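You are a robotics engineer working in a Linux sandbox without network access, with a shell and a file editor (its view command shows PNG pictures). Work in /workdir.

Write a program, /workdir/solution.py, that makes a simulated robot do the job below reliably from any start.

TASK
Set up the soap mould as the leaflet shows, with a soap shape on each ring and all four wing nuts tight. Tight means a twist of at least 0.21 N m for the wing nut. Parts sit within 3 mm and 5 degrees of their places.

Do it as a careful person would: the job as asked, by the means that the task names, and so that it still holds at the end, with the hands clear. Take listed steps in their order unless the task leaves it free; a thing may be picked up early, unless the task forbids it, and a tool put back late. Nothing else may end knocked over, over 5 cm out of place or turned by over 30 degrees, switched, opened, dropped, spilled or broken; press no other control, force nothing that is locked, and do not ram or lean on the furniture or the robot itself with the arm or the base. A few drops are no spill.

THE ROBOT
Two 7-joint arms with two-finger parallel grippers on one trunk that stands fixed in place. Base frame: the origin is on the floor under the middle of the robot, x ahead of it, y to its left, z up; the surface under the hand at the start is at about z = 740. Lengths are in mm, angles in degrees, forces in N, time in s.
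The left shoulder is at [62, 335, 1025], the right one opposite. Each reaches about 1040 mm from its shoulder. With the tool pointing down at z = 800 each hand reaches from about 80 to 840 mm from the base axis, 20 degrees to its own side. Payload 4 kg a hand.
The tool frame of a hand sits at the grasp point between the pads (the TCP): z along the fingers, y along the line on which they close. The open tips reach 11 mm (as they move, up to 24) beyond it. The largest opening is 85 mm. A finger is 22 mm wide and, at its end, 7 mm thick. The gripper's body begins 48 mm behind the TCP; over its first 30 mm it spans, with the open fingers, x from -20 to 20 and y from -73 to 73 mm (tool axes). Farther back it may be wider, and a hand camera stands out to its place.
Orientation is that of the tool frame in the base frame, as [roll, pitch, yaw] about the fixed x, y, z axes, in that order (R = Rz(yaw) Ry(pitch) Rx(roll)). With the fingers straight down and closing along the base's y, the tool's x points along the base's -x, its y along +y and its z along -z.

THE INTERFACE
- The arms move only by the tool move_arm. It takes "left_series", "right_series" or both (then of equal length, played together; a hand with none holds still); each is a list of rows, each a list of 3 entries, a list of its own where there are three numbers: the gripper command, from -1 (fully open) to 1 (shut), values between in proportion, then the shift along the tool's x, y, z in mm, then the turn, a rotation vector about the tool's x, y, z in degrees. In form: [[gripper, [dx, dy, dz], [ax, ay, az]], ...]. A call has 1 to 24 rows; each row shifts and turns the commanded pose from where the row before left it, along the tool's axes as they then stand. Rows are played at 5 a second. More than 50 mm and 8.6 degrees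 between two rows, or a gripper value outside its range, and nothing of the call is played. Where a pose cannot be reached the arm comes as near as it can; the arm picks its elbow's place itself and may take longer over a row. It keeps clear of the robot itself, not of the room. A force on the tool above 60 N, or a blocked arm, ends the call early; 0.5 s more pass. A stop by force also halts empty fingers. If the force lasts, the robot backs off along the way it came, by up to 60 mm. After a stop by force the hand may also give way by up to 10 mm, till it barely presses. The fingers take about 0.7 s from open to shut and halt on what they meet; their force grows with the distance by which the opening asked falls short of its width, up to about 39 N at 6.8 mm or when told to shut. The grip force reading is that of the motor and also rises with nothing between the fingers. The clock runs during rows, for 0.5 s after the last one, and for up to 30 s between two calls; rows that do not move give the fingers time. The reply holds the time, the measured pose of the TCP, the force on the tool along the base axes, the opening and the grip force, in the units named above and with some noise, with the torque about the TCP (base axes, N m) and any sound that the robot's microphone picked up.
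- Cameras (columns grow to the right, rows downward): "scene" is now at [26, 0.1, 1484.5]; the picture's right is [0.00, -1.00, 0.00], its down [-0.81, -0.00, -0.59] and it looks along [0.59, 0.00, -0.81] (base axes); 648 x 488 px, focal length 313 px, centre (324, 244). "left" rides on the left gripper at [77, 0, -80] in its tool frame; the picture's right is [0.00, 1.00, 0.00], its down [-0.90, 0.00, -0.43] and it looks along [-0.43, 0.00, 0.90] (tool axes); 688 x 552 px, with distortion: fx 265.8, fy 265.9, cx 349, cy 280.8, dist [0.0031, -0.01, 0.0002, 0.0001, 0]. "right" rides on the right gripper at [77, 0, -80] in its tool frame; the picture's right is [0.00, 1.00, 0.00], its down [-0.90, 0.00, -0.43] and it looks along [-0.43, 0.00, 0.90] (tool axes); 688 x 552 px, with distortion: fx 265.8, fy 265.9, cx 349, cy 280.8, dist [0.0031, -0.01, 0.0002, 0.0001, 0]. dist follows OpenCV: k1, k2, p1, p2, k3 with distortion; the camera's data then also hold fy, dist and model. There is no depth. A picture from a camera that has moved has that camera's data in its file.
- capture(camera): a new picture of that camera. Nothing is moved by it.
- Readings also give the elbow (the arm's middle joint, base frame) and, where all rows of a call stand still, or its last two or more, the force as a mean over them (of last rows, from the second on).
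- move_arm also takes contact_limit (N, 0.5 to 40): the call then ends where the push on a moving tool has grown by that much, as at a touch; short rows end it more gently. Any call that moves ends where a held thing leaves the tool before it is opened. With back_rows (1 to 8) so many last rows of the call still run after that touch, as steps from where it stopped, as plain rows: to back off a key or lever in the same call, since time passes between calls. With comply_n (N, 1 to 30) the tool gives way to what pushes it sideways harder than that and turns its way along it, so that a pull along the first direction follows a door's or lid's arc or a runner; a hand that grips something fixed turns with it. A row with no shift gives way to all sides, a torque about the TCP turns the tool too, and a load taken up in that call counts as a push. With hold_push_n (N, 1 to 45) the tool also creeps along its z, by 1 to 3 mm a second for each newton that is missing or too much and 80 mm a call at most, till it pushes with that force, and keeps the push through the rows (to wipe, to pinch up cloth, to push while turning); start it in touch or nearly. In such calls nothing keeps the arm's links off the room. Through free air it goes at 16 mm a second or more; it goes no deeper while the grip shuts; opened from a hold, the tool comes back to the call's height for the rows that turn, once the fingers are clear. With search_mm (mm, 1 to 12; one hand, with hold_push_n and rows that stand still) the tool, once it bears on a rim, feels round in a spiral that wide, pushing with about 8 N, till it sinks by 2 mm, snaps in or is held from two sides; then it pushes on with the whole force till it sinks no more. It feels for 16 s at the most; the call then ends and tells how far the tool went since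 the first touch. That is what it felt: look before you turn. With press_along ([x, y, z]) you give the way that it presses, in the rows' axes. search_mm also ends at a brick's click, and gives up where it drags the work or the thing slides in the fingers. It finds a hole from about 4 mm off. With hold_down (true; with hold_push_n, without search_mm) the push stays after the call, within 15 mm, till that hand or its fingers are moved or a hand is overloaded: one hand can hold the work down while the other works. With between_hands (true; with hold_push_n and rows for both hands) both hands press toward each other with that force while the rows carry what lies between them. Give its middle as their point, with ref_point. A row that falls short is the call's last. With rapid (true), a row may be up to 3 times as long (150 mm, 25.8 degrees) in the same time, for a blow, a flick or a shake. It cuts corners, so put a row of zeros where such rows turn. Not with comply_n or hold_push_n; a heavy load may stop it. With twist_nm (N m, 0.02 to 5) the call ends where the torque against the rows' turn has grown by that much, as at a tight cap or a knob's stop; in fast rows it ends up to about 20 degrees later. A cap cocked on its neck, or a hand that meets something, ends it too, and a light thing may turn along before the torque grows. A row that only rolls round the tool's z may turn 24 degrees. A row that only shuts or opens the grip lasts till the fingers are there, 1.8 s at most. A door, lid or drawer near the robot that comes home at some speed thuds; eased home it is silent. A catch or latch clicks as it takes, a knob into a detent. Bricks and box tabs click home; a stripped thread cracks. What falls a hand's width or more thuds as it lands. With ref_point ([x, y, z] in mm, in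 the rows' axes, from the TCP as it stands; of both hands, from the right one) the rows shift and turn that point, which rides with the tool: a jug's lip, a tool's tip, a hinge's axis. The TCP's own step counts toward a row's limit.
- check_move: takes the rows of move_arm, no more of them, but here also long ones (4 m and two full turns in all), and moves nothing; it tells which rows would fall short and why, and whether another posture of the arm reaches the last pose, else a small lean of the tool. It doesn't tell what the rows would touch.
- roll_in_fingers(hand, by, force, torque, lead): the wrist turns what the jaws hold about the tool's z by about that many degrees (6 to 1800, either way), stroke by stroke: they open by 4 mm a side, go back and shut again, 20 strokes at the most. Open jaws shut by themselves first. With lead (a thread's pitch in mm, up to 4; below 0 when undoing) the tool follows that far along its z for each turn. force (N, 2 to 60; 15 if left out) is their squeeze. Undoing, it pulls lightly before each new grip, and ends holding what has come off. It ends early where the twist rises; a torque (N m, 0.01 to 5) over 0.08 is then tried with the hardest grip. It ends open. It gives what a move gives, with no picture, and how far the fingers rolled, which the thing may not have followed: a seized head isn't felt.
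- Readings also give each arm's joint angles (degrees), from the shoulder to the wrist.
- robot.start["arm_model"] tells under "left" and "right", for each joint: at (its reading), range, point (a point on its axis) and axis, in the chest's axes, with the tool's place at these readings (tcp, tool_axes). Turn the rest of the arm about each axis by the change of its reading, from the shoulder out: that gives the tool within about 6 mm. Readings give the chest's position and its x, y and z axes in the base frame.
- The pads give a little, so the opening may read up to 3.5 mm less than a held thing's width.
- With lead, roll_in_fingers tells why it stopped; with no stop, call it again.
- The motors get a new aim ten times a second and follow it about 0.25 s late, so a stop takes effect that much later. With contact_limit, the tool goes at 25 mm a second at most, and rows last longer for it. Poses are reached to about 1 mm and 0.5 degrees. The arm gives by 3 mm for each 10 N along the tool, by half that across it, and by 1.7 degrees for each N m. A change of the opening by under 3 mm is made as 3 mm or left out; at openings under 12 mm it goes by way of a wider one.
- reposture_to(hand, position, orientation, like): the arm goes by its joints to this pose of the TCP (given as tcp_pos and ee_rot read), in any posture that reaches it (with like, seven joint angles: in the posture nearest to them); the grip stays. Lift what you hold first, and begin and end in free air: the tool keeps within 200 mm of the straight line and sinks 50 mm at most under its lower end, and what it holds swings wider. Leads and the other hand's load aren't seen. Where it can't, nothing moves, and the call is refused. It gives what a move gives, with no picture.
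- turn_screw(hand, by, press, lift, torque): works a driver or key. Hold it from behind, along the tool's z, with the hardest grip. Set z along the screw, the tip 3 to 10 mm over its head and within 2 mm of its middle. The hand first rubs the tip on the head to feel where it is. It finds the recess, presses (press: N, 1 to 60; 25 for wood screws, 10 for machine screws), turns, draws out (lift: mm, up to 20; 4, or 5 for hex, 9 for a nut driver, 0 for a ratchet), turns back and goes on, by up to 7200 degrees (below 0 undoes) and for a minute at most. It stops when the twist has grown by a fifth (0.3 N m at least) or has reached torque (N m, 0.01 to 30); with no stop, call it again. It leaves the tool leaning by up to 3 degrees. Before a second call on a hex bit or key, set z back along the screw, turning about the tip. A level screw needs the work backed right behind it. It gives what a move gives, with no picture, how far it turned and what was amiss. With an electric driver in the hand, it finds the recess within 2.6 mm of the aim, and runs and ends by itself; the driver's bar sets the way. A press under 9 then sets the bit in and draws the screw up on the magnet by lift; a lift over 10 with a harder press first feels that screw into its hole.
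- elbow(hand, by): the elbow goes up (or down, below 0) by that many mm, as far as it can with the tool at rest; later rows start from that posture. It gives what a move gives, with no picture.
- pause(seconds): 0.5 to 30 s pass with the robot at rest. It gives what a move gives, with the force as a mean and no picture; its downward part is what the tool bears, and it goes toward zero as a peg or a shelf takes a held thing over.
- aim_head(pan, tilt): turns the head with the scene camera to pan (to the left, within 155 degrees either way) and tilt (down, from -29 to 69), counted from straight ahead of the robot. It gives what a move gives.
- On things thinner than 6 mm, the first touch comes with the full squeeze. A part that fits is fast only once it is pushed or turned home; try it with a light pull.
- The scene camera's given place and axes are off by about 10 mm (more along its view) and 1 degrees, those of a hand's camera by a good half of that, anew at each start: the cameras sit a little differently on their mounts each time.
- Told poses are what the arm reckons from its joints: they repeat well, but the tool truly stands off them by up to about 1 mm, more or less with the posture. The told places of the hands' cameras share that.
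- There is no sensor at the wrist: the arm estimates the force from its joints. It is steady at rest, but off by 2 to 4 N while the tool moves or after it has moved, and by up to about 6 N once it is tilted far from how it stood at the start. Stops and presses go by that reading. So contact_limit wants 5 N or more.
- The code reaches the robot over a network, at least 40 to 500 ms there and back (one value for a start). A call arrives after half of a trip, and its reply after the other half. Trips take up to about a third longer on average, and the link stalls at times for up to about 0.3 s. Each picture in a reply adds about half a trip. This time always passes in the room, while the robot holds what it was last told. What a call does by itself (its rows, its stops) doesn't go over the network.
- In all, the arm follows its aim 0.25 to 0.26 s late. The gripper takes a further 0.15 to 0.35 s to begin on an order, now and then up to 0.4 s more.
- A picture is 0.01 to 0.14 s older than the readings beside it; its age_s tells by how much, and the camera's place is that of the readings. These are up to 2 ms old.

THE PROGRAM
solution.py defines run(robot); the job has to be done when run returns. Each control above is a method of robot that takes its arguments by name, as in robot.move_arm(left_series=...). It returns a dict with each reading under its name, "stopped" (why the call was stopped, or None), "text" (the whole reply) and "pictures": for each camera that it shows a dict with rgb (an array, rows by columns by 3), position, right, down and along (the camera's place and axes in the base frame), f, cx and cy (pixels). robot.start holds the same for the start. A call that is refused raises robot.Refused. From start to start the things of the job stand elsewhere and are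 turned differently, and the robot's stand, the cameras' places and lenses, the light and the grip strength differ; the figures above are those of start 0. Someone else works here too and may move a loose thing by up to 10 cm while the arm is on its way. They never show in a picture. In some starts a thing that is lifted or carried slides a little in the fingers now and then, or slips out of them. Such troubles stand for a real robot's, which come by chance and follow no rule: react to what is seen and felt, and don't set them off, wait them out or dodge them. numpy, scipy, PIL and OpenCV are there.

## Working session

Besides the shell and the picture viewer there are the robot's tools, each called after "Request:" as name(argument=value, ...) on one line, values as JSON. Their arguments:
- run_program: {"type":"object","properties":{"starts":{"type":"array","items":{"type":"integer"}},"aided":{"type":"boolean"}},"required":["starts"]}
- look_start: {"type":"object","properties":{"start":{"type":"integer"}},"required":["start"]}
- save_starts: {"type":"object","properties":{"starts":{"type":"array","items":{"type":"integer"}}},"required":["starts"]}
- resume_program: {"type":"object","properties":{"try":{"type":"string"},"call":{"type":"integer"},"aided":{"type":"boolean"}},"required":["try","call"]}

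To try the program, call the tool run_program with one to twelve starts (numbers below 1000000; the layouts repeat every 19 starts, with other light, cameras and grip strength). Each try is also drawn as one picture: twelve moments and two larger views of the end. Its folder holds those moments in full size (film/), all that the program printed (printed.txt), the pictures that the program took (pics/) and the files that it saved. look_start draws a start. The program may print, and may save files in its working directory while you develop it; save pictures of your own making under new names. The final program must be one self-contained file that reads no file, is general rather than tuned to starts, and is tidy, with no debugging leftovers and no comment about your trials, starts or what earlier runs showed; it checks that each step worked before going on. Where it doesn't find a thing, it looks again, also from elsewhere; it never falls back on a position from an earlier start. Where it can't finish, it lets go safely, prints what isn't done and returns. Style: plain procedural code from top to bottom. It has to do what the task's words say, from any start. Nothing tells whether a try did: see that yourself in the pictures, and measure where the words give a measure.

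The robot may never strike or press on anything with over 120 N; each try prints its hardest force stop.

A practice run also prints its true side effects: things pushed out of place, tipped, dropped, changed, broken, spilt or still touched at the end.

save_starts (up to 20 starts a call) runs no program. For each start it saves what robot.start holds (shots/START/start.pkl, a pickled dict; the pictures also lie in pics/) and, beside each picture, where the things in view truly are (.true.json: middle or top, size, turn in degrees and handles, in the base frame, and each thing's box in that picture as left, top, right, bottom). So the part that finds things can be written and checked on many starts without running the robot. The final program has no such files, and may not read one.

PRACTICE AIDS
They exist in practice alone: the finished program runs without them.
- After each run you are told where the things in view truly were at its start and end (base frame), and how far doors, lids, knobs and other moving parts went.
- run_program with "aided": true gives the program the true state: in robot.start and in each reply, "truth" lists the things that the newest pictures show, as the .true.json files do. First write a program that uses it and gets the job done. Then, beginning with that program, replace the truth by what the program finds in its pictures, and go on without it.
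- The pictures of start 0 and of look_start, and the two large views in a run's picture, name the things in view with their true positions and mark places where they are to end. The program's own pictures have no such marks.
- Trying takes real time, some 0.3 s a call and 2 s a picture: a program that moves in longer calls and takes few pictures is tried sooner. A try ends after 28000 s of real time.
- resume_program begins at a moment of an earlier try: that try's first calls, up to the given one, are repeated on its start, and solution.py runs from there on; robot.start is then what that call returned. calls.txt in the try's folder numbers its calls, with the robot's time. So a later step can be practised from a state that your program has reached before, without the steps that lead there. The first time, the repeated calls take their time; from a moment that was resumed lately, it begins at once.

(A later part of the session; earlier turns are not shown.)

```bash
cd /workdir; cat src/c_see.py src/d_survey.py
```

```text
# ---------------------------------------------------------------- seeing

# Hue, its tolerance, the saturation that counts in full and the least brightness, against the table's.
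COLOURS = {'pine': (-60, 16, 0.22, -0.25), 'brown': (-33, 15, 0.2, -0.75), 'blue': (135, 30, 0.18, -0.6),
           'red': (4, 16, 0.45, -0.7), 'yellow': (-80, 14, 0.5, -0.35), 'purple': (50, 20, 0.3, -0.7),
           'brass': (-74, 20, 0.3, -1.6)}


def camera_pose(picture):
    pose = frame(picture['position'])
    pose[:3, :3] = Rotation.from_matrix(np.array([picture[k] for k in ('right', 'down', 'along')]).T).as_matrix()
    return pose


def look(robot, hand):
    arm = arms[hand]
    note(robot.pause(seconds=0.5))
    picture = robot.capture(camera=hand)['pictures'][hand]
    rgb = picture['rgb'].astype(np.float32)
    view = dict(hand=hand, tool=arm['tool'], pose=arm['tool'] @ arm['mount'], width=arm['width'],
                focal=np.array([picture['f'], picture['fy']]), centre=np.array([picture['cx'], picture['cy']]),
                dist=picture['dist'], rgb=rgb, light=cv2.GaussianBlur((rgb / 255) ** 2.2, (0, 0), 0.7))
    view['clear'] = clear_of_hand(view)
    return view


def look_from_head(robot):
    picture = robot.capture(camera='scene')['pictures']['scene']
    return dict(pose=camera_pose(picture), focal=np.full(2, picture['f']), dist=np.zeros(5),
                centre=np.array([picture['cx'], picture['cy']]), rgb=picture['rgb'].astype(np.float32))


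def project(view, points):
    local = apply(inverse(view['pose']), points)
    depth = np.maximum(local[..., 2], 1.0)
    x, y = local[..., 0] / depth, local[..., 1] / depth
    r2 = np.minimum(x * x + y * y, 3.5)
    k1, k2, p1, p2, k3 = view['dist']
    scale = 1 + r2 * (k1 + r2 * (k2 + r2 * k3))
    return np.stack([x * scale + 2 * p1 * x * y + p2 * (r2 + 2 * x * x),
                     y * scale + p1 * (r2 + 2 * y * y) + 2 * p2 * x * y], -1) * view['focal'] + view['centre']


def sample(image, pixels, how=cv2.INTER_LINEAR):
    pixels = np.clip(pixels, -1e4, 1e4).astype(np.float32)
    return cv2.remap(image, pixels[..., 0], pixels[..., 1], how)


def blank(mask, view, pose, boxes, margin):
    """Strikes boxes from a mask of the picture."""
    for box in boxes:
        points = apply(pose, corners(box))
        if apply(inverse(view['pose']), points)[:, 2].min() > 5:
            ends = np.linspace(points[:, None], points[None], 4).reshape(-1, 3)
            hull = cv2.convexHull(np.clip(project(view, ends), -3000, 3000).round().astype(np.int32))
            cv2.fillConvexPoly(mask, hull, 0)
            cv2.polylines(mask, [hull], True, 0, 2 * margin + 1)


def clear_of_hand(view):
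    mask = np.zeros(view['rgb'].shape[:2], np.uint8)
    mask[4:-4, 4:-4] = 1
    blank(mask, view, view['tool'], hand_boxes(view['width']), 2 if arms[view['hand']]['calibrated'] else 20)
    other = arms[OTHER[view['hand']]]
    blank(mask, view, other['tool'], np.vstack([hand_boxes(other['width']), WRIST_BOXES]), 2)
    return mask


def tones(view):
    """Redness, blueness and brightness of each pixel, as logarithms against the table's."""
    if 'tones' not in view:
        log = np.log(cv2.GaussianBlur(view['rgb'], (0, 0), 0.8) + 6)
        values = np.dstack([log[..., 0] - log[..., 1], log[..., 2] - log[..., 1], log.max(2)])
        lit = values[(view['clear'] > 0) & (values[..., 2] > 4.4) & (values[..., 2] < 5.54)][::7]
        arm = arms[view['hand']]
        if 'table' not in arm:
            cool = lit[:, 1] - lit[:, 0]
            arm['table'] = np.median(lit[cool > np.percentile(cool, 85) - 0.08], 0)
        like = lit[np.linalg.norm(lit[:, :2] - arm['table'][:2], axis=1) < 0.05]
        view['tones'] = values - (np.median(like, 0) if len(like) > 1500 else arm['table'])
    return view['tones']


def likeness(view, colour):
    """How much each pixel looks like this colour, from 0 to 1."""
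    red, blue, bright = np.moveaxis(tones(view), 2, 0)
    saturation = np.hypot(red, blue)
    if colour == 'white':
        return np.clip(1.6 - saturation / 0.15, 0, 1) * np.clip((bright + 0.3) / 0.7, 0, 1)
    if colour == 'busy':
        return np.maximum(np.clip(saturation / 0.12 - 0.7, 0, 1), np.clip(bright / 0.12 - 1, 0, 1))
    hue, tolerance, full, darkest = COLOURS[colour]
    off = wrap(np.degrees(np.arctan2(blue, red)) - hue) / tolerance
    return (np.exp(-0.5 * off ** 4) * np.clip(2 * saturation / full - 1, 0, 1)
            * np.clip((bright - darkest) / 0.25 + 0.3, 0, 1)).astype(np.float32)


def hidden(points, eye, bodies):
    covered = np.zeros(len(points), bool)
    for body in bodies:
        local, solids = inverse(body['pose']), PARTS[body['kind']]['solids']
        origin = apply(local, eye)
        rays = (apply(local, points) - origin + 1e-9)[:, None]
        low, high = (solids[:, :3] + 0.15 - origin) / rays, (solids[:, 3:] - 0.15 - origin) / rays
        enter, leave = np.minimum(low, high).max(2), np.maximum(low, high).min(2)
        covered |= ((enter < leave) & (enter < 1) & (leave > 0)).any(1)
    return covered


def edge_points(view, body):
    """Points a few pixels apart along a body's edges, with their directions and weights."""
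    model, eye = PARTS[body['kind']], view['pose'][:3, 3]
    edges = [model['edges']]
    for x, y, radius, low, high in model['posts']:
        sight = (x, y) - apply(inverse(body['pose']), eye)[:2]
        across = np.array([-sight[1], sight[0]]) * radius / max(np.linalg.norm(sight), 1)
        edges += [[*side, low, *side, high, 0.7] for side in ((x, y) + across, (x, y) - across)]
    edges = np.vstack(edges)
    starts, spans = apply(body['pose'], edges[:, :3]), (edges[:, 3:6] - edges[:, :3]) @ body['pose'][:3, :3].T
    sights = starts + spans / 2 - eye
    pixels = np.linalg.norm(np.cross(spans, sights), axis=1) * view['focal'][0] / (sights ** 2).sum(1)
    counts = np.clip(pixels / 3, 1, 120).astype(int)
    index = np.repeat(np.arange(len(edges)), counts)
    shares = np.concatenate([(np.arange(n) + 0.5) / n for n in counts])
    weights = edges[:, 6] * np.minimum(pixels / 3, 1)
    directions = spans / np.linalg.norm(spans, axis=1)[:, None]
    return starts[index] + spans[index] * shares[:, None], directions[index], weights[index]


def trace(view, bodies, blockers, reach):
    """How strongly the picture changes across the bodies' visible edges, up to reach pixels to each side."""
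    points, directions, weights = map(np.concatenate, zip(*[edge_points(view, body) for body in bodies]))
    pixels = project(view, points)
    seen = sample(view['clear'], pixels[None], cv2.INTER_NEAREST)[0] > 0
    near = [body for body in blockers if apart(body['pose'], bodies[0]['pose']) < 330]
    seen[seen] = ~hidden(points[seen], view['pose'][:3, 3], bodies + near)
    if seen.sum() < 8:
        return None
    points, directions, weights, pixels = points[seen], directions[seen], weights[seen], pixels[seen]
    along = project(view, points + 0.2 * directions) - pixels
    along /= np.linalg.norm(along, axis=1)[:, None] + 1e-9
    normal = np.c_[-along[:, 1], along[:, 0]]
    gain = np.stack([((project(view, points + 0.1 * axis) - pixels) * normal).sum(1) * 10 for axis in np.eye(3)], 1)
    offsets = np.arange(-np.ceil(reach) - 1.5, np.ceil(reach) + 1.6, 0.5)
    lines = pixels[:, None] + normal[:, None] * offsets[:, None]
    profile = sum(sample(view['light'], lines + side * along[:, None], cv2.INTER_CUBIC) for side in (-1, 0, 1)) / 3
    change = np.linalg.norm(profile[:, 3:] - profile[:, :-3], axis=2)
    level = np.maximum(profile[:, 3:] + profile[:, :-3], 0).mean(2) / 2 + 0.01
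    strength = np.clip(change / level ** 0.6 / 0.16 - 0.15, 0, 1)
    strength *= sample(view['clear'], (lines[:, 3:] + lines[:, :-3]) / 2, cv2.INTER_NEAREST)
    arm = points - bodies[0]['pose'][:3, 3]
    return dict(offsets=(offsets[3:] + offsets[:-3]) / 2, change=change, strength=strength, weights=weights,
                jacobian=np.c_[gain, np.cross(arm, gain)], pixels=pixels, normal=normal)


def nearest_edges(traced, reach):
    """For each point the offset of the likeliest edge in the picture, and that edge's strength."""
    change, offsets = traced['change'], traced['offsets']
    peaks = (change[:, 1:-1] > change[:, :-2]) & (change[:, 1:-1] >= change[:, 2:])
    score = peaks * traced['strength'][:, 1:-1] * np.exp(-0.5 * (offsets[1:-1] / (0.6 * reach)) ** 2)
    rows, best = np.arange(len(change)), score.argmax(1) + 1
    before, peak, after = (change[rows, best + k] for k in (-1, 0, 1))
    fine = np.clip(0.25 * (before - after) / np.minimum(before - 2 * peak + after, -1e-9), -0.5, 0.5)
    return offsets[best] + fine, traced['strength'][rows, best] * (score.max(1) > 0)


def move_bodies(bodies, twist):
    change = twisted(bodies[0]['pose'], twist) @ inverse(bodies[0]['pose'])
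    for body in bodies:
        body['pose'] = change @ body['pose']


def sweep(views, bodies, blockers, shift, turn, plane=np.eye(4)):
    """Moves the bodies in the x-y plane of this frame, by up to a shift and a turn about the
    first one's origin, to where most of their edges show."""
    model = PARTS[bodies[0]['kind']]
    top = apply(bodies[0]['pose'], (0, 0, model['height']))
    scale = views[0]['focal'][0] / max(min(np.linalg.norm(view['pose'][:3, 3] - top) for view in views) / 1.2, 70)
    size = np.abs(model['top']).max()
    swing = np.radians(turn) * size
    step = max(1.2 / scale, shift / 10, swing / 8)
    shifts, swings = (np.arange(-round(limit / step), round(limit / step) + 1) * step for limit in (shift, swing))
    grid = np.stack(np.meshgrid(shifts, shifts, swings), -1).reshape(-1, 3)
    twists = np.c_[grid[:, :2] @ plane[:3, :2].T, np.outer(grid[:, 2] / size, plane[:3, 2])]
    score = np.zeros(len(grid))
    for view in views:
        traced = trace(view, bodies, blockers, min(60, (1.4 * shift + swing) * scale))
        if traced:
            change, offsets = traced['change'], traced['offsets']
            crests = traced['strength'] * (change >= cv2.dilate(change, np.ones((1, 3), np.uint8)))
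            spread = 2 * int(step * scale) + 1
            crests = cv2.blur(cv2.dilate(crests, np.ones((1, spread), np.uint8)), (spread, 1))
            rows = np.arange(0, len(crests), 1 + len(crests) // 400)
            columns = ((twists @ traced['jacobian'][rows].T - offsets[0]) * 2).round().astype(int)
            shown = crests[rows, np.clip(columns, 0, len(offsets) - 1)]
            score += shown @ traced['weights'][rows] * len(crests) / len(rows)
    distance = (grid ** 2).sum(1) / (2 * shift ** 2 + swing ** 2)
    move_bodies(bodies, twists[np.argmax(score * (1 - 0.1 * distance))])


def fit(views, bodies, blockers, slack, reaches=(5, 3, 2, 1.5), axes=np.eye(4)):
    """Moves the bodies as one onto their edges in the pictures. slack: how far they may be off along and
    about each of the axes. Returns the share of their visible edges that the pictures bear out."""
    start, support, both = bodies[0]['pose'], 0.0, np.kron(np.eye(2), axes[:3, :3])
    prior = both @ np.diag(1 / (np.r_[slack[:3], np.radians(slack[3:])] + 1e-4) ** 2) @ both.T
    for reach in reaches:
        traces = [t for t in (trace(view, bodies, blockers, reach) for view in views) if t]
        if not traces:
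            return 0.0
        offsets, strengths = map(np.concatenate, zip(*[nearest_edges(t, reach) for t in traces]))
        jacobian, weights = (np.concatenate([t[key] for t in traces]) for key in ('jacobian', 'weights'))
        so_far, twist = twist_between(start, bodies[0]['pose']), np.zeros(6)
        for width in (0.6 * reach, 0.4 * reach, 0.25 * reach, 0.25 * reach):
            trust = 4 * weights * strengths / (1 + ((offsets - jacobian @ twist) / width) ** 2) ** 2
            twist = np.linalg.solve(jacobian.T @ (jacobian * trust[:, None]) + prior,
                                    jacobian.T @ (trust * offsets) - prior @ so_far)
        move_bodies(bodies, twist)
        agrees = (np.abs(offsets - jacobian @ twist) < 0.8) * np.minimum(2 * strengths, 1)
        support = agrees @ weights / (weights.sum() + 3)
    return support


ON_TABLE = (10, 10, 0, 0, 0, 10)


def plan_view(views, colour, known, centre, span, height, step):
    """The pictures' likeness to a colour on a level plane, with known things struck out."""
    xs, ys = (centre[k] + np.arange(-span[k], span[k] + step / 2, step) for k in (0, 1))
    grid = np.dstack([*np.meshgrid(xs, ys), np.full((len(ys), len(xs)), height)])
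    total, weights = 0, 1e-9
    for view in views:
        mask = view['clear'].copy()
        for body in known:
            if body['kind'] != 'rack':
                blank(mask, view, body['pose'], PARTS[body['kind']]['bulk'], 2)
        pixels, sights = project(view, grid), view['pose'][:3, 3] - grid
        distance = np.linalg.norm(sights, axis=2)
        weight = sample(mask, pixels, cv2.INTER_NEAREST) * (sights[..., 2] / distance) ** 6 * (300 / distance) ** 2
        total, weights = total + weight * sample(likeness(view, colour), pixels), weights + weight
    return (total / weights).astype(np.float32), xs, ys


def stencil(kind, yaw, step):
    """A filter for the part's top against a band around it."""
    top = PARTS[kind]['top']
    outline = apply(frame(yaw=yaw), np.c_[top, np.zeros(len(top))])[:, :2] / step
    band = int(8 / step)
    half = np.abs(outline).max(0).astype(int) + band + 2
    inside = np.zeros(2 * half[::-1] + 1, np.uint8)
    cv2.fillPoly(inside, [((outline + half) * 16).round().astype(np.int32)], 1, shift=4)
    around = cv2.dilate(inside, cv2.getStructuringElement(cv2.MORPH_ELLIPSE, (2 * band + 1,) * 2)) - inside
    return (inside / inside.sum() - around / around.sum()).astype(np.float32)


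def sightings(kind, views, known, centre, span, count):
    """The likeliest places of a part by its colour and outline, best first, with their scores."""
    model = PARTS[kind]
    size = np.abs(model['top']).max()
    step = 1.5 if size < 30 or max(span) < 200 else 2.5
    scene, xs, ys = plan_view(views, model['colour'], known, centre, np.add(span, size), TABLE + model['height'], step)
    yaws = np.arange(0, model['period'], 12) if size < 30 else np.arange(0, 180, 2.5)
    best, best_yaw = np.full(scene.shape, -1.0, np.float32), np.zeros(scene.shape)
    for yaw in yaws:
        score = cv2.filter2D(scene, -1, stencil(kind, yaw, step), borderType=cv2.BORDER_CONSTANT)
        best_yaw[score > best] = yaw
        best = np.maximum(best, score)
    best *= np.outer(np.abs(ys - centre[1]) <= span[1], np.abs(xs - centre[0]) <= span[0])
    found = []
    for _ in range(count):
        row, column = np.unravel_index(best.argmax(), best.shape)
        pose = frame((xs[column], ys[row], TABLE), best_yaw[row, column])
        found.append((float(best[row, column]), pose))
        room = rectangle(*(np.abs(model['top']).max(0) + 12))
        outline = (apply(pose, np.c_[room, np.zeros(4)])[:, :2] - (xs[0], ys[0])) / step
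        cv2.fillPoly(best, [outline.round().astype(np.int32)], 0)
    return found


def groove_contrast(views, body):
    """How much more a wall's top is broken on its grooved side than on the other."""
    half_width = PARTS[body['kind']]['top'][:, 1].max()
    middles = (0,) if body['kind'] == 'end wall' else (-97, -31, 31, 97)
    total = 0.0
    for view, middle in product(views, middles):
        strips = np.dstack([*np.meshgrid(middle + np.arange(-16.0, 17), np.array([1, -1]) * (half_width - 2.5)),
                            np.full((2, 33), 40)])
        pixels = project(view, apply(body['pose'], strips))
        if sample(view['clear'], pixels, cv2.INTER_NEAREST).all():
            colours = np.log(sample(view['rgb'], pixels) + 6)
            plain = np.linspace(colours[:, :5].mean(1), colours[:, -5:].mean(1), 33, axis=1)
            breaks = cv2.blur(np.linalg.norm(colours - plain, axis=2), (3, 1))[:, 10:-10].max(1)
            total += (breaks[0] - breaks[1]) * np.linalg.norm(pixels[0, 0] - pixels[0, -1]) / 33
    return total


def best_fit(kind, poses, views, known, reaches):
    bodies = [thing(kind, pose) for pose in poses]
    return max(((fit(views, [body], known, ON_TABLE, reaches), body) for body in bodies), key=lambda result: result[0])


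def measure(kind, pose, views, known, heights=None, shift=10):
    """The part that fits best near this pose, whichever way round, and how well it fits."""
    model, starts = PARTS[kind], []
    small = np.abs(model['top']).max() < 30
    views = sorted(views, key=lambda view: apart(view['pose'], pose))[:3]
    for height, turn in product(heights or [pose[2, 3]], range(0, model['period'], 36) if small else (0,)):
        body = thing(kind, frame((*pose[:2, 3], height), yaw_of(pose) + turn))
        sweep(views, [body], known, shift, 20 if small else 3)
        starts.append(body['pose'])
    support, body = best_fit(kind, starts, views, known, (5, 3, 2, 1.5))
    if not small and kind != 'base':
        slid = [body['pose'] @ frame((along, 0, 0)) for along in range(-21, 22, 3)]
        body = best_fit(kind, slid, views, known, (3, 1.5))[1]
        if kind.endswith('wall') and groove_contrast(views, body) < 0:
            body['pose'] = body['pose'] @ frame(yaw=180)
        support = fit(views, [body], known, ON_TABLE, (3, 2, 1.5))
    turn = wrap(yaw_of(body['pose']) - yaw_of(pose), model['period'])
    body['pose'] = frame(body['pose'][:3, 3], yaw_of(pose) + turn)
    return support, body
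# ---------------------------------------------------------------- getting to know the table

KIT = {'long wall': 2, 'clamp bar': 2, 'end wall': 2, 'long divider': 1, 'cross divider': 2,
       'heart': 2, 'flower': 2, 'star': 2, 'wing nut': 4}
WHOLE_TABLE = ((530, 0), (370, 720))
PLAN, PLAN_SCALE = np.array([101.4, 45.2]), 0.324    # where on the leaflet its plan is, and how large
CAMERA = np.array([77.0, 0, -80])


def wake(robot):
    start = robot.start
    chest = frame(start['chest position'])
    chest[:3, :3] = np.array(start['chest axes']).T
    things.clear()
    for hand in HANDS:
        model = start['arm_model'][hand]
        arms[hand] = dict(model=model, chest=chest, shoulder=apply(chest, model['point'][1]), grip=-1.0,
                          calibrated=False, parked=True)
    note(start)
    for hand in HANDS:
        arms[hand]['mount'] = inverse(arms[hand]['tool']) @ camera_pose(start['pictures'][hand])
    for hand in HANDS[::-1]:
        straighten(robot, hand, rest_pose(hand))


def with_camera_at(position, azimuth, lean=0.0):
    pose = tool_frame(STILL, azimuth, lean)
    return shifted(pose, position - apply(pose, CAMERA))


def look_over_table(robot, hand):
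    views = []
    spots = {'left': [(400, 580, 90, 5), (450, 330, 90, 5), (380, 130, 90, 0)],
             'right': [(380, -230, 90, -15), (450, -200, 90, 5), (450, 20, 90, 5)]}
    for x, y, azimuth, lean in spots[hand]:
        travel(robot, hand, with_camera_at((x, y, TABLE + 370), azimuth, lean))
        views.append(look(robot, hand))
    return views


def find_leaflet(robot):
    """The place at which a leaning sheet is brightest against what lies around it."""
    for pan, tilt in ((0, 48), (12, 42), (-12, 42)):
        note(robot.aim_head(pan=pan, tilt=tilt))
        view = look_from_head(robot)
        bright = np.log(cv2.GaussianBlur(view['rgb'].min(2), (0, 0), 1.0) + 6)
        rims = [rectangle(210 + margin, 148.5 + margin) + (0, 148.5) for margin in (-7, 9)]
        rims = on_sheet([np.linspace(rim, np.roll(rim, -1, 0), 14)[1:-1].reshape(-1, 2) for rim in rims])
        best = (0, (800, 0), 0)
        for step, count, turn in ((10, 36, 3), (2, 6, 0.7)):
            offsets = np.arange(-count, count + 1) * step
            feet = np.stack(np.meshgrid(best[1][0] + offsets, best[1][1] + offsets, TABLE), -1).reshape(-1, 3)
            for yaw in best[2] + turn * np.arange(-10, 11):
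                inside, outside = (sample(bright, project(view, feet[:, None] + apply(frame(yaw=yaw), rim)))
                                   for rim in rims)
                scores = (np.clip(inside - outside, -0.3, 0.3) * (outside > 2.5)).mean(1) / 0.3
                best = max(best, (scores.max(), tuple(feet[scores.argmax()]), yaw))
        if best[0] > 0.5:
            return thing('leaflet', frame(*best[1:]))
    raise Trouble('the leaflet is not to be seen')


def find_base(views):
    for _, pose in sightings('base', views, things, *WHOLE_TABLE, 3):
        nearest = min(views, key=lambda view: apart(view['pose'], pose))
        for turn in (0, 90):
            support, base = measure('base', pose @ frame(yaw=turn), [nearest], [], shift=25)
            if support > 0.5:
                return base
    raise Trouble('the mould base is not to be seen')


def calibrate(robot, hand, base, earlier):
    """Finds how the camera sits on the hand, from views of the base from all sides."""
    arm, views = arms[hand], []
    middle = apply(base['pose'], (0, 0, FLOOR))
    outward = bearing(hand, tool_frame(middle, 0))
    for turn, aside, height in ((90, 70, 220), (90, -70, 240), (0, 60, 210), (-90, -50, 230)):
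        azimuth = outward + turn
        spot = middle + apply(frame(yaw=azimuth), (50, aside, height))
        travel(robot, hand, with_camera_at(spot, azimuth, 5))
        views.append(look(robot, hand))
    marks = np.c_[rectangle(130, 100), np.full(4, FLOOR)]
    for shift in (16, 3):
        seen = []
        for view in views:
            body = thing('base', base['pose'])
            sweep([view], [body], [], shift, 2)
            if fit([view], [body], [], (10, 10, 10, 3, 3, 3), (8, 5, 3, 2, 1.5)) > 0.5:
                seen.append((view['tool'], apply(inverse(view['pose']) @ body['pose'], marks)))
        if len(seen) < 3:
            raise Trouble('the %s camera cannot be calibrated' % hand)

        def misfit(x):
            place = apply(frame((x[6], x[7], TABLE), x[8]), marks)
            mount = twisted(arm['mount'], x[:6])
            return np.concatenate([(apply(tool @ mount, points) - place).ravel() for tool, points in seen])

        result = least_squares(misfit, np.r_[np.zeros(6), base['pose'][:2, 3], yaw_of(base['pose'])])
        base['pose'] = frame((*result.x[6:8], TABLE), result.x[8])
        arm.update(mount=twisted(arm['mount'], result.x[:6]), calibrated=True)
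        for view in views + earlier:
            view['pose'] = view['tool'] @ arm['mount']
            view['clear'] = clear_of_hand(view)
    print('%s camera calibrated to %.2f mm' % (hand, result.fun.std()))
    return views


def find_all(kind, views, count, centre, span):
    """Adds up to count more parts of this kind to what is known."""
    added = []
    for score, pose in sightings(kind, views, things, centre, span, count + 3):
        if len(added) < count and score > 0.12:
            support, body = measure(kind, pose, views, things, (TABLE, TABLE + RACK) if kind in RACKED else None)
            report('found %.2f' % score, support, body)
            if support > 0.4 and all(apart(body['pose'], t['pose']) > 15 for t in all_of(kind)):
                things.append(body)
                added.append(body)
    return added


def survey(robot):
    leaflet = find_leaflet(robot)
    things.append(leaflet)
    views = {'left': look_over_table(robot, 'left')}
    base = find_base(views['left'])
    things.append(base)
    views['left'] += calibrate(robot, 'left', base, views['left'])
    views['right'] = look_over_table(robot, 'right')
    views['right'] += calibrate(robot, 'right', base, views['right'])
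    views = views['left'] + views['right']
    sweep(views, [leaflet], [], 25, 3)
    fit(views, [leaflet], [], ON_TABLE)
    for kind, count in KIT.items():
        find_all(kind, views, count, *WHOLE_TABLE)
    things.extend(thing('rack', raised(t['pose'], TABLE - t['pose'][2, 3])) for t in all_of('long divider'))


def read_plan(view, sheet):
    """The places of the soaps in the leaflet's plan, or None."""
    xs, ys = np.arange(-150, 150, 1.5), np.arange(-120, 120, 1.5)
    pixels = project(view, apply(sheet, on_sheet(PLAN + PLAN_SCALE * np.dstack(np.meshgrid(xs, ys)))))
    shapes = []
    for kind in SOAPS:
        scene = sample(likeness(view, PARTS[kind]['colour']) * view['clear'], pixels).astype(np.float32)
        scores = np.array([cv2.filter2D(scene, -1, stencil(kind, yaw, 1.5)) for yaw in (0, 180)])
        for _ in range(2):
            turned, row, column = np.unravel_index(scores.argmax(), scores.shape)
            if scores.max() < 0.3:
                return None
            shapes.append((kind, xs[column], ys[row], 180 * turned))
            scores[:, np.hypot(*np.meshgrid(xs - xs[column], ys - ys[row])) < 35] = 0
    spots = np.array([shape[1:3] for shape in shapes])
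    misses = np.linalg.norm((spots - spots.mean(0))[:, None] - RINGS, axis=2)
    if misses.min(0).max() > 20:
        return None
    return [(kind, frame((*RINGS[ring], LINER), yaw)) for (kind, _, _, yaw), ring in zip(shapes, misses.argmin(1))]


def read_leaflet(robot):
    sheet = all_of('leaflet')[0]['pose']
    spot = frame(apply(sheet, on_sheet(PLAN)), yaw_of(sheet))
    options = [(hand, with_camera_at(apply(spot, (-back, side * 30, 170)), yaw_of(sheet) + side * 90))
               for back in (90, 130) for hand in HANDS for side in (1, -1)]
    for hand, pose in sorted(options, key=lambda option: -min(posture(*option)[1], 25))[:3]:
        travel(robot, hand, pose)
        plan = read_plan(look(robot, hand), sheet)
        if plan:
            return plan
    raise Trouble('the leaflet cannot be read')
```

```bash
cd /workdir; cat src/e_grip.py src/f_handle.py src/z_run.py
```

```text
# ---------------------------------------------------------------- choosing a grip

# The sides that the camera may be on, how far the fingers sit toward it, and how high their tips may be.
GRIPS = {'long wall': ((0, 180), 10, (12, 22)), 'end wall': ((0, 180), 0, (14, 22)),
         'long divider': ((0, 180), 0, (14, 22)), 'cross divider': ((0, 180), 22, (14, 22)),
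         'clamp bar': ((0, 180), 0, (3,)), 'heart': ((0, 180), 0, (9,)), 'star': (range(0, 360, 36), 0, (9,)),
         'flower': (range(30, 390, 60), 0, (9,)), 'wing nut': ((90, 270), 0, (5,))}
HOVER = 90.0


def grip_on(kind, turn, offset, tips, lean):
    """The tool's pose in the part's frame, and the part's width between the pads."""
    across = PARTS[kind]['top'] @ frame(yaw=turn)[:2, 1]
    slant = np.radians(lean)
    reach = finger_tip(np.ptp(across))
    position = (offset - (reach - 12) * np.sin(slant), (across.max() + across.min()) / 2,
                tips + reach * np.cos(slant) + 11 * abs(np.sin(slant)))
    return frame(yaw=turn) @ tool_frame(position, 0, lean), np.ptp(across)


def clearance(tool, opening, bodies):
    """How far the hand, with its camera and wrist, keeps from these bodies."""
    boxes = np.vstack([hand_boxes(opening), WRIST_BOXES])
    points = apply(tool, np.vstack([
        np.stack(np.meshgrid(*[np.linspace(box[k], box[k + 3], 5) for k in range(3)]), -1).reshape(-1, 3)
        for box in boxes]))
    gap = np.inf
    for body in bodies:
        if apart(body['pose'], tool) < 400:
            local, bulk = apply(inverse(body['pose']), points)[:, None], PARTS[body['kind']]['bulk']
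            gap = min(gap, np.maximum(bulk[:, :3] - local, local - bulk[:, 3:]).max(2).min())
    return gap


def footprint(hand, joints, tool):
    """Points under the forearm and the hand."""
    return np.vstack([np.linspace(elbow(hand, joints), wrist(tool), 6), tool[:3, 3]])[:, :2]


def ease(hand, tool, opening, bodies, other_arm=None):
    """How well this hand can work at this pose; below 0 it cannot."""
    joints, margin = posture(hand, tool)
    margin = min(margin, posture(hand, raised(tool, HOVER + 30))[1]) - 4
    if margin < 0:
        return margin
    other_arm = np.array([REST[OTHER[hand]][:2]]) if other_arm is None else other_arm
    gap = np.linalg.norm(footprint(hand, joints, tool)[:, None] - other_arm, axis=2).min() - 230
    gap = min(gap, clearance(tool, opening, bodies))
    if gap < 0.5:
        return gap - 0.5
    outermost = np.array([apply(tool, CAMERA)[1], wrist(tool)[1], elbow(hand, joints)[1]])
    toward_wall = np.maximum(0, min(tool[1, 3], -335) - outermost) @ (0.15, 0.15, 0.4)
    across = 0.06 * max(0, -SIDE[hand] * tool[1, 3] - 60)
    return max(1, min(margin, 20) + 3 * min(gap, 7) + 10 - toward_wall - across)


def choose_grip(body, goal, leans=(0, 12, -12, 24, -20, 34)):
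    """The hand and grip that suit both where the part is and its goal, and the goal the better way round."""
    kind, best = body['kind'], None
    goals = [goal @ frame(yaw=turn) for turn in range(0, 360, PARTS[kind]['period'])]
    turns, offset, heights = GRIPS[kind]
    if kind in RACKED and body['pose'][2, 3] < TABLE + RACK / 2:
        heights = heights[1:]
    for lean, tips in product(leans, heights):
        for hand in HANDS:
            for turn in turns:
                hold, width = grip_on(kind, turn, offset, tips, lean)
                taking = ease(hand, body['pose'] @ hold, width + 12, others(body))
                for end in goals if taking > 0 else ():
                    setting = ease(hand, end @ hold, width + 6, others(body))
                    score = taking + setting + min(taking, setting) - 1.2 * abs(lean) - tips + heights[0]
                    score += 4 * (not arms[hand]['parked'])
                    if setting > 0 and (not best or score > best['score']):
                        best = dict(score=score, hand=hand, hold=hold, width=width, tips=tips, goal=end)
        if best and best['score'] > 125:
            break
    return best


# ---------------------------------------------------------------- taking and setting parts

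def check(reply):
    if reply['stopped']:
        raise Trouble('the hand was ' + reply['stopped'])
    return reply


def lower(robot, hand, depth, step, limit=8):
    """Goes straight down in rows of this length, till the hand meets something."""
    start = arms[hand]['tool']
    return move(robot, hand, raised(start, -depth), step, contact_limit=limit)['stopped']


def line_up(robot, hand, body, goal):
    """Brings the held part's underside to this pose. The joints stick against small turns, so
    a tilt is left as it is, and a turn is made by way of a larger one."""
    size = np.abs(PARTS[body['kind']]['top']).max()
    for count in range(6):
        tool = arms[hand]['tool']
        now = tool @ body['held']
        shift, turn = goal[:3, 3] - now[:3, 3], wrap(yaw_of(goal) - yaw_of(now))
        askew = abs(np.radians(turn)) * size > 0.28
        if not askew and np.hypot(*shift[:2]) < 0.4 and abs(shift[2]) < 1.5:
            break
        shift[:2] *= 0.7
        turns = (np.sign(turn) * -1.0, 0.7 * turn) if askew else (0,)
        follow(robot, hand, [twisted(now, np.r_[shift, 0, 0, np.radians(by)]) @ inverse(body['held']) for by in turns])
    print('      line up', count, shift.round(2), round(turn, 2))


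def watch(robot, hand, target):
    """Posts this hand's camera to see an upright plate from the side. False if there is no room."""
    busy = arms[OTHER[hand]]
    other_arm, options = footprint(OTHER[hand], busy['joints'], busy['tool']), []
    for direction, (distance, lean) in product(range(0, 360, 15), ((350, -15), (370, -28))):
        broadside = abs(np.sin(np.radians(direction - yaw_of(target))))
        pose = with_camera_at(apply(frame(target[:3, 3], direction), (distance, 0, 240)), direction, lean)
        if broadside > 0.45 and SIDE[hand] * (pose[1, 3] - target[1, 3]) > 0:
            score = ease(hand, pose, 85, things, other_arm)
            if score > 25:
                options.append((score + 15 * broadside, pose))
    if options:
        travel(robot, hand, max(options, key=lambda option: option[0])[1], alone=False)
    return bool(options)


def side_view(robot, hand, held):
    """A picture from the watching hand, its pose set right by the mould in it; none if that does not show."""
    view, seen = look(robot, hand), [dict(t) for t in mould()]
    sweep([view], seen, [held], 5, 1)
    support = fit([view], seen, [held], (5, 5, 2, 0.2, 0.2, 3))
    print('      side view %.2f' % support, twist_between(all_of('base')[0]['pose'], seen[0]['pose'])[:3].round(1))
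    view['pose'] = all_of('base')[0]['pose'] @ inverse(seen[0]['pose']) @ view['pose']
    return [view] if support > 0.45 else []


def measure_in_hand(views, body):
    """Updates how the part sits in the fingers, and tells how well it is seen there. The hand's own
    camera, whose view comes first, cannot tell the height and tilt of a thin part."""
    tool, results = views[0]['tool'], []
    edge_on = body['kind'] in RACKED and len(views) == 1
    slack = (1, 1, 0, 0, 0, 1) if edge_on else (3, 1, 3, 0, 3, 1)
    for shift, turn in ((0, 0), (8, 6), (14, 22))[:1 if edge_on else 3]:
        seen = thing(body['kind'], tool @ body['held'])
        if shift:
            sweep(views[-1:], [seen], others(body), shift, turn, tool[:, [2, 0, 1, 3]])
        fit(views, [seen], others(body), slack, (5, 3, 2, 1.5, 1.5), tool)
        support = np.mean([fit([view], [dict(seen)], others(body), np.zeros(6), (1.5,)) for view in views])
        results.append((support - 0.02 * len(results), seen))
    support, seen = max(results, key=lambda result: result[0])
    body.update(pose=seen['pose'], held=inverse(tool) @ seen['pose'])
    return support


def take(robot, body, grip):
    """Grips and lifts the part. False if it is found to lie otherwise than the grip was chosen for."""
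    hand, hold, kind = grip['hand'], grip['hold'], body['kind']
    arms[hand]['grip'] = -1.0
    travel(robot, hand, raised(body['pose'] @ hold, HOVER))
    support, seen = measure(kind, body['pose'], [look(robot, hand)], others(body))
    report('hover', support, seen)
    if support < 0.6:
        raise Trouble('the %s is not where it was' % kind)
    change = twist_between(body['pose'], seen['pose'])
    body['pose'] = seen['pose']
    if np.linalg.norm(change * (1, 1, 1, 60, 60, 60)) > 8:
        return False
    arms[hand]['grip'] = grip_for(grip['width'] + 12)
    above = PARTS[kind]['height'] - grip['tips'] + 14
    move(robot, hand, raised(body['pose'] @ hold, above), 15)
    support = fit([look(robot, hand)], [body], others(body), (1, 1, 0, 0, 0, 1))
    report('near', support, body)
    if support < 0.4:
        raise Trouble('the %s is not where it was' % kind)
    move(robot, hand, raised(body['pose'] @ hold, above - 6))
    if move(robot, hand, body['pose'] @ hold, 4, contact_limit=8)['stopped']:
        raise Trouble('the fingers met something beside the %s' % kind)
    set_grip(robot, hand, 0)
    print('      width', arms[hand]['width'], round(grip['width'], 1))
    if abs(arms[hand]['width'] - grip['width']) > 3.5:
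        raise Trouble('the %s is not in the fingers' % kind)
    body['held'] = inverse(hold)
    if move(robot, hand, raised(arms[hand]['tool'], 20), 7)['stopped']:
        raise Trouble('the %s does not come up' % kind)
    return True


def find_mould(view, held):
    support = fit([view], mould(), held, (5, 5, 0.3, 0.02, 0.02, 3))
    if support < 0.5:
        raise Trouble('the mould is not where it was')
    return support


def aim(robot, hand, body, place, height, watched):
    """Brings the held part level and this high over its place, as the cameras see it."""
    base = all_of('base')[0]
    for _ in range(6):
        view = look(robot, hand)
        before = body['held']
        body['pose'] = view['tool'] @ body['held']
        seen = find_mould(view, [body])
        held = measure_in_hand([view] + (side_view(robot, OTHER[hand], body) if watched else []), body)
        if held < 0.4:
            raise Trouble('the %s is not to be seen in the fingers' % body['kind'])
        goal = raised(base['pose'] @ place, height)
        error = twist_between(body['pose'], goal)
        slid = twist_between(before, body['held'])
        print('      held %.2f mould %.2f slid' % (held, seen), slid[:3].round(1), np.degrees(slid[3:]).round(1), 'off', error[:3].round(1), np.degrees(error[3:]).round(1))
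        report('      ', held, body)
        if np.linalg.norm(error[:3]) < 4 and np.degrees(np.linalg.norm(error[3:5])) < 1.3:
            return line_up(robot, hand, body, goal)
        if move(robot, hand, goal @ inverse(body['held']), 5, contact_limit=10)['stopped']:
            check(move(robot, hand, raised(arms[hand]['tool'], 10)))
    raise Trouble('the %s cannot be held still over its place' % body['kind'])


def wiggle(robot, hand, size):
    """Sinks slowly while swaying along and across the part, so that an end that has caught slips in."""
    start = arms[hand]['tool']
    phases = np.linspace(0, 2 * np.pi, 25)[1:]
    shifts = np.c_[0.8 * size * np.sin(2 * phases), size * np.sin(3 * phases), -phases]
    poses = [shifted(start, shift) for shift in apply(frame(yaw=yaw_of(start)), shifts)]
    stopped = follow(robot, hand, poses, contact_limit=12)['stopped']
    if stopped:
        move(robot, hand, shifted(start, (0, 0, arms[hand]['tool'][2, 3] - start[2, 3] + 1)))
    print('      wiggle', size, (arms[hand]['tool'][:3, 3] - start[:3, 3]).round(1), bool(stopped), arms[hand]['force'], arms[hand]['torque'])


def feel_home(robot, hand, body, place, entry):
    """Lowers the held part to its place. False if it stays caught on the way."""
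    arm = arms[hand]
    home = (all_of('base')[0]['pose'] @ place @ inverse(body['held']))[2, 3]
    for height, size in ((entry - 2, 1.5), (-2.5, 1.5), (-2.5, 2.2), (-2.5, 3), (-2.5, 0)):
        lower(robot, hand, arm['tool'][2, 3] - home - height, 2.5)
        print('      lowered to %.1f' % (arm['tool'][2, 3] - home), arm['force'], arm['torque'])
        if arm['tool'][2, 3] - home < 3:
            return True
        if size and body['kind'] not in SOAPS:
            wiggle(robot, hand, size)
    return False


def put(robot, body, grip, place, entry):
    """entry: how far over its place the part's underside first meets the mould."""
    hand, kind, base = grip['hand'], body['kind'], all_of('base')[0]
    goal = base['pose'] @ place @ inverse(body['held'])
    travel(robot, hand, raised(goal, max(entry + 25, STUD_TOP + 25 - place[2, 3])))
    watched = kind not in SOAPS and watch(robot, OTHER[hand], raised(base['pose'] @ place, entry + 20))
    for _ in range(3):
        aim(robot, hand, body, place, entry + 5, watched)
        if feel_home(robot, hand, body, place, entry):
            break
        look(robot, hand)
        check(move(robot, hand, raised(arms[hand]['tool'], goal[2, 3] + entry + 25 - arms[hand]['tool'][2, 3]), 6))
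    else:
        raise Trouble('the %s does not go home' % kind)
    set_grip(robot, hand, grip['width'] + 7)
    move(robot, hand, raised(arms[hand]['tool'], HOVER), 15)
    set_grip(robot, hand, 85)
    view = look(robot, hand)
    body['pose'] = base['pose'] @ place
    seen = find_mould(view, [body])
    body['pose'] = base['pose'] @ place
    support = fit([view], [body], mould(), (2, 2, 0.02, 0.02, 0.02, 2))
    miss = twist_between(place, inverse(base['pose']) @ body['pose'])
    print('   placed %.2f mould %.2f' % (support, seen), kind, miss[:2].round(2), np.degrees(miss[5]).round(2))
    report('', support, body)
    body.update(placed=True, pose=base['pose'] @ place)


def is_there(body, views):
    """Measures a loose thing afresh. False if it does not show near where it was."""
    support, seen = measure(body['kind'], body['pose'], views, others(body))
    report('check', support, seen)
    body['pose'] = seen['pose']
    return support > 0.6


def look_again(robot, body):
    """Looks for a part that has gone astray, first round its last place, then over the whole table."""
    kind, centre = body['kind'], body['pose'][:2, 3]
    things[:] = others(body)
    hand = 'left' if centre[1] > 0 else 'right'
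    views = []
    for aside in (50, -50):
        spot = np.clip(centre + (aside, 30), (400, -230), (620, 600))
        travel(robot, hand, with_camera_at((*spot, TABLE + 350), 90, 5))
        views.append(look(robot, hand))
    if find_all(kind, views, 1, centre, (160, 160)):
        return
    views += look_over_table(robot, 'left') + look_over_table(robot, 'right')
    if not find_all(kind, views, 1, *WHOLE_TABLE):
        raise Trouble('a %s is not to be found' % kind)


def set_part(robot, kind, place, entry):
    for _ in range(6):
        base = all_of('base')[0]['pose']
        options = [(choose_grip(body, base @ place), body) for body in loose(kind)]
        grip, body = max((o for o in options if o[0]), key=lambda option: option[0]['score'])
        hand = grip['hand']
        print(kind, hand, round(grip['score']))
        try:
            if take(robot, body, grip):
                return put(robot, body, grip, inverse(base) @ grip['goal'], entry)
        except Trouble as trouble:
            print('TROUBLE', trouble)
            if arms[hand]['grip'] == 1 and arms[hand]['width'] > 2:
                raise
            if arms[hand]['grip'] == 1:
                body['pose'] = frame((*arms[hand]['tool'][:2, 3], TABLE))
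            move(robot, hand, raised(arms[hand]['tool'], HOVER), 15)
            set_grip(robot, hand, 85)
            look_again(robot, body)
    raise Trouble('no')


def run(robot):
    wake(robot)
    survey(robot)
    plan = read_leaflet(robot)
    for y, yaw in ((-90, 0), (90, 180)):
        set_part(robot, 'long wall', frame((0, y, FLOOR), yaw), STUD_TOP - FLOOR)
    for x, yaw in ((97, 90), (-97, -90)):
        set_part(robot, 'end wall', frame((x, 0, FLOOR), yaw), 40)
    set_part(robot, 'long divider', frame((0, 0, LINER)), 40)
    for x in (31, -31):
        set_part(robot, 'cross divider', frame((x, 0, LINER), 90), 40)
    for kind, place in plan:
        set_part(robot, kind, place, 45)
    for x in (112, -112):
        set_part(robot, 'clamp bar', frame((x, 0, RIM), 90), STUD_TOP - RIM)
```

```bash
cd /workdir; cat dev/harness.py dev/build.sh dev/replay.py; cat /tmp/v.py /tmp/w.py; ls runs
```

```text
# ======== dev harness
import pickle as _pickle, time as _time, os as _os, traceback as _tb
class _Rec:
    def __init__(self, robot, replay=None, n=0):
        self.r=robot; self.Refused=robot.Refused; self.log=[]; self.old=[]
        self.start=robot.start
        if replay:
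            L=[]
            with open(replay,'rb') as f:
                try:
                    while True: L.append(_pickle.load(f))
                except EOFError: pass
            self.start=L[0]; self.old=L[1:n+1]
        self.f=open('log.pkl','wb'); _pickle.dump(self.start,self.f); self.n=0
    def __getattr__(self,name):
        def call(**kw):
            self.n+=1
            if self.old:
                m,k,rep=self.old.pop(0)
                assert m==name,(self.n,m,name)
                if not self.old: print('==== live after call',self.n)
            else:
                try: rep=getattr(self.r,name)(**kw)
                except self.Refused as e: rep=('refused',str(e))
            _pickle.dump((name,kw,rep),self.f); self.f.flush()
            if isinstance(rep,dict) and rep.get('truth'):
                for t in rep['truth']: pass
                TRUTH[:]=list(rep['truth'])+[t for t in TRUTH if not any(t['name']==u['name'] and np.linalg.norm(np.subtract(t['centre'],u['centre']))<15 for u in rep['truth'])]
            if isinstance(rep,tuple): print('  #',self.n,name,'REFUSED',rep[1]); raise self.Refused(rep[1])
            if (rep.get('stopped') and 'as much as was asked' not in rep['stopped']) or VERBOSE:
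                h=kw.get('hand') or ('left' if 'left_series' in kw else 'right')
                if name!='capture' and not self.old: print('  #',self.n,name,h,{k:v for k,v in kw.items() if 'series' not in k and k not in('hand','like','press_along')},'t',rep['t'],rep[h+'_tcp_pos'],rep[h+'_ee_rot'],'w',rep[h+'_grip_width'],'F',rep[h+'_wrist_force'],'M',rep[h+'_wrist_torque'],(rep['stopped'] or '')[:110],[l[:150] for l in rep['text'].split('\n') if not l.startswith(('t:','left_','right_','chest','head','stopped','left joints','right joints'))])
            return rep
        return call
VERBOSE=False; REPLAY=None; NCALL=0
_run=run
def run(robot):
    np.set_printoptions(suppress=True,linewidth=200)
    _run(_Rec(robot,REPLAY,NCALL))
TRUTH=[]
def report(what,support,body):
    k={'base':'mould base','heart':'soap heart','star':'soap star','flower':'soap flower'}.get(body['kind'],body['kind'])
    h={'base':41.5,'wing nut':9}.get(body['kind'],PARTS[body['kind']]['height']/2)
    p=apply(body['pose'],(0,0,h)); y=yaw_of(body['pose']); txt=''
    c=[t for t in TRUTH if t['name']==k]
    if c:
        t=min(c,key=lambda t:np.linalg.norm(np.array(t['centre'])-p))
        txt='err %s %.1f tilt %.1f/%d'%((p-t['centre']).round(1),wrap(y-t['yaw'],PARTS[body['kind']]['period']),np.degrees(np.arccos(min(1,body['pose'][2,2]))),t['tilt'])
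    print('      %s %s %.2f'%(what,body['kind'],support),txt or (p.round(1),round(y,1)))
#!/bin/bash
# build.sh [final | dev [extra python lines]]
cd /workdir
cat src/[a-z]_*.py > dev/main.py
if [ "$1" = final ]; then cp dev/main.py solution.py; else cat dev/main.py dev/harness.py > solution.py; echo "$2" >> solution.py; fi
python3 -c "import ast;ast.parse(open('solution.py').read())"
import sys,pickle,os; sys.path.insert(0,'/workdir/dev')
import numpy as np, cv2
np.set_printoptions(suppress=True,linewidth=200,precision=2)
def read(run):
    L=[]
    with open(f'/workdir/runs/{run}/log.pkl','rb') as f:
        try:
            while True: L.append(pickle.load(f))
        except EOFError: pass
    return L
class End(BaseException): pass
class Fake:
    class Refused(Exception): pass
    def __init__(s,run,stop=10**9): s.L=read(run); s.start=s.L[0]; s.n=0; s.stop=stop
    def __getattr__(s,name):
        def call(**kw):
            s.n+=1
            if s.n>=len(s.L) or s.n>s.stop: raise End()
            m,k,rep=s.L[s.n]
            assert m==name,(s.n,m,name)
            if isinstance(rep,tuple): raise s.Refused(rep[1])
            if rep.get('truth'): S.TRUTH[:]=list(rep['truth'])+[t for t in S.TRUTH if not any(t['name']==u['name'] and np.linalg.norm(np.subtract(t['centre'],u['centre']))<15 for u in rep['truth'])]
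            return rep
        return call
import importlib.util
def module(path='/workdir/solution.py'):
    global S
    sp=importlib.util.spec_from_file_location('S',path); S=importlib.util.module_from_spec(sp); sp.loader.exec_module(S); return S
def overlay(S,view,bodies,blockers=(),sc=2,crop=None,hand=False):
    im=cv2.resize(view['rgb'][...,::-1].astype(np.uint8),None,fx=sc,fy=sc,interpolation=cv2.INTER_CUBIC)
    for b in bodies:
        if S.PARTS[b['kind']]['edges'] is None: continue
        t=S.trace(view,[b],[o for o in list(bodies)+list(blockers) if o is not b],2)
        if t:
            off,st=S.nearest_edges(t,2)
            for p,o,s_ in zip(t['pixels'],off,st):
                cv2.circle(im,tuple((((p+0.5)*sc-0.5)*16).astype(int).tolist()),12,(0,255,0) if abs(o)<0.8 and s_>0.3 else (0,0,255),-1,cv2.LINE_AA,4)
    if hand:
        m=cv2.resize(view['clear'],None,fx=sc,fy=sc,interpolation=cv2.INTER_NEAREST)
        cv2.drawContours(im,cv2.findContours(m,cv2.RETR_LIST,cv2.CHAIN_APPROX_SIMPLE)[0],-1,(255,255,0),1)
    if crop: im=im[crop[1]*sc:crop[3]*sc,crop[0]*sc:crop[2]*sc]
    return im
import sys,time,copy; sys.path.insert(0,'/workdir/dev')
from replay import *
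import builtins
S=module('/workdir/runs/%s/solution.py'%sys.argv[1])
r=Fake(sys.argv[1])
V=[]; lk=S.look
def look(robot,hand):
    if V: V[-1]['things']=copy.deepcopy(S.things)
    v=lk(robot,hand); v['n']=r.n; V.append(v); return v
S.look=look
try: S._run(r)
except BaseException as e: print('end',repr(e))
V[-1]['things']=copy.deepcopy(S.things)
for v in V: v.pop('tones',None)
pickle.dump((V,S.arms),open('/tmp/%s.pkl'%sys.argv[1],'wb'))
print([v['n'] for v in V])
import sys,time,copy; sys.path.insert(0,'/workdir/dev')
from replay import *
S=module()
V,A=pickle.load(open('/tmp/%s.pkl'%sys.argv[1],'rb')); S.arms.update(A)
ims=[]
for a in sys.argv[2:]:
    n,x,y,w=(list(map(int,a.split(',')))+[130,40,440])[:4]
    v=[v for v in V if v['n']==n][0]
    sc=880//w
    ims.append(cv2.resize(overlay(S,v,[t for t in v['things'] if t['kind'] not in ('leaflet','rack')],sc=sc,crop=(x,y,x+w,y+w),hand=True),(880,880)))
while len(ims)%2: ims.append(ims[0]*0)
cv2.imwrite('/tmp/o.png',np.vstack([np.hstack(ims[i:i+2]) for i in range(0,len(ims),2)]))
002_start1
003_start0
004_start0
005_start11
005_start5
006_start0
007_start0
007_start10
007_start13
007_start5
008_start0
008_start9
010_start10
010_start13
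011_start10
011_start13
011_start5
012_start10
012_start13
012_start5
013_start10
013_start13
013_start5
014_start10
014_start13
014_start5
```

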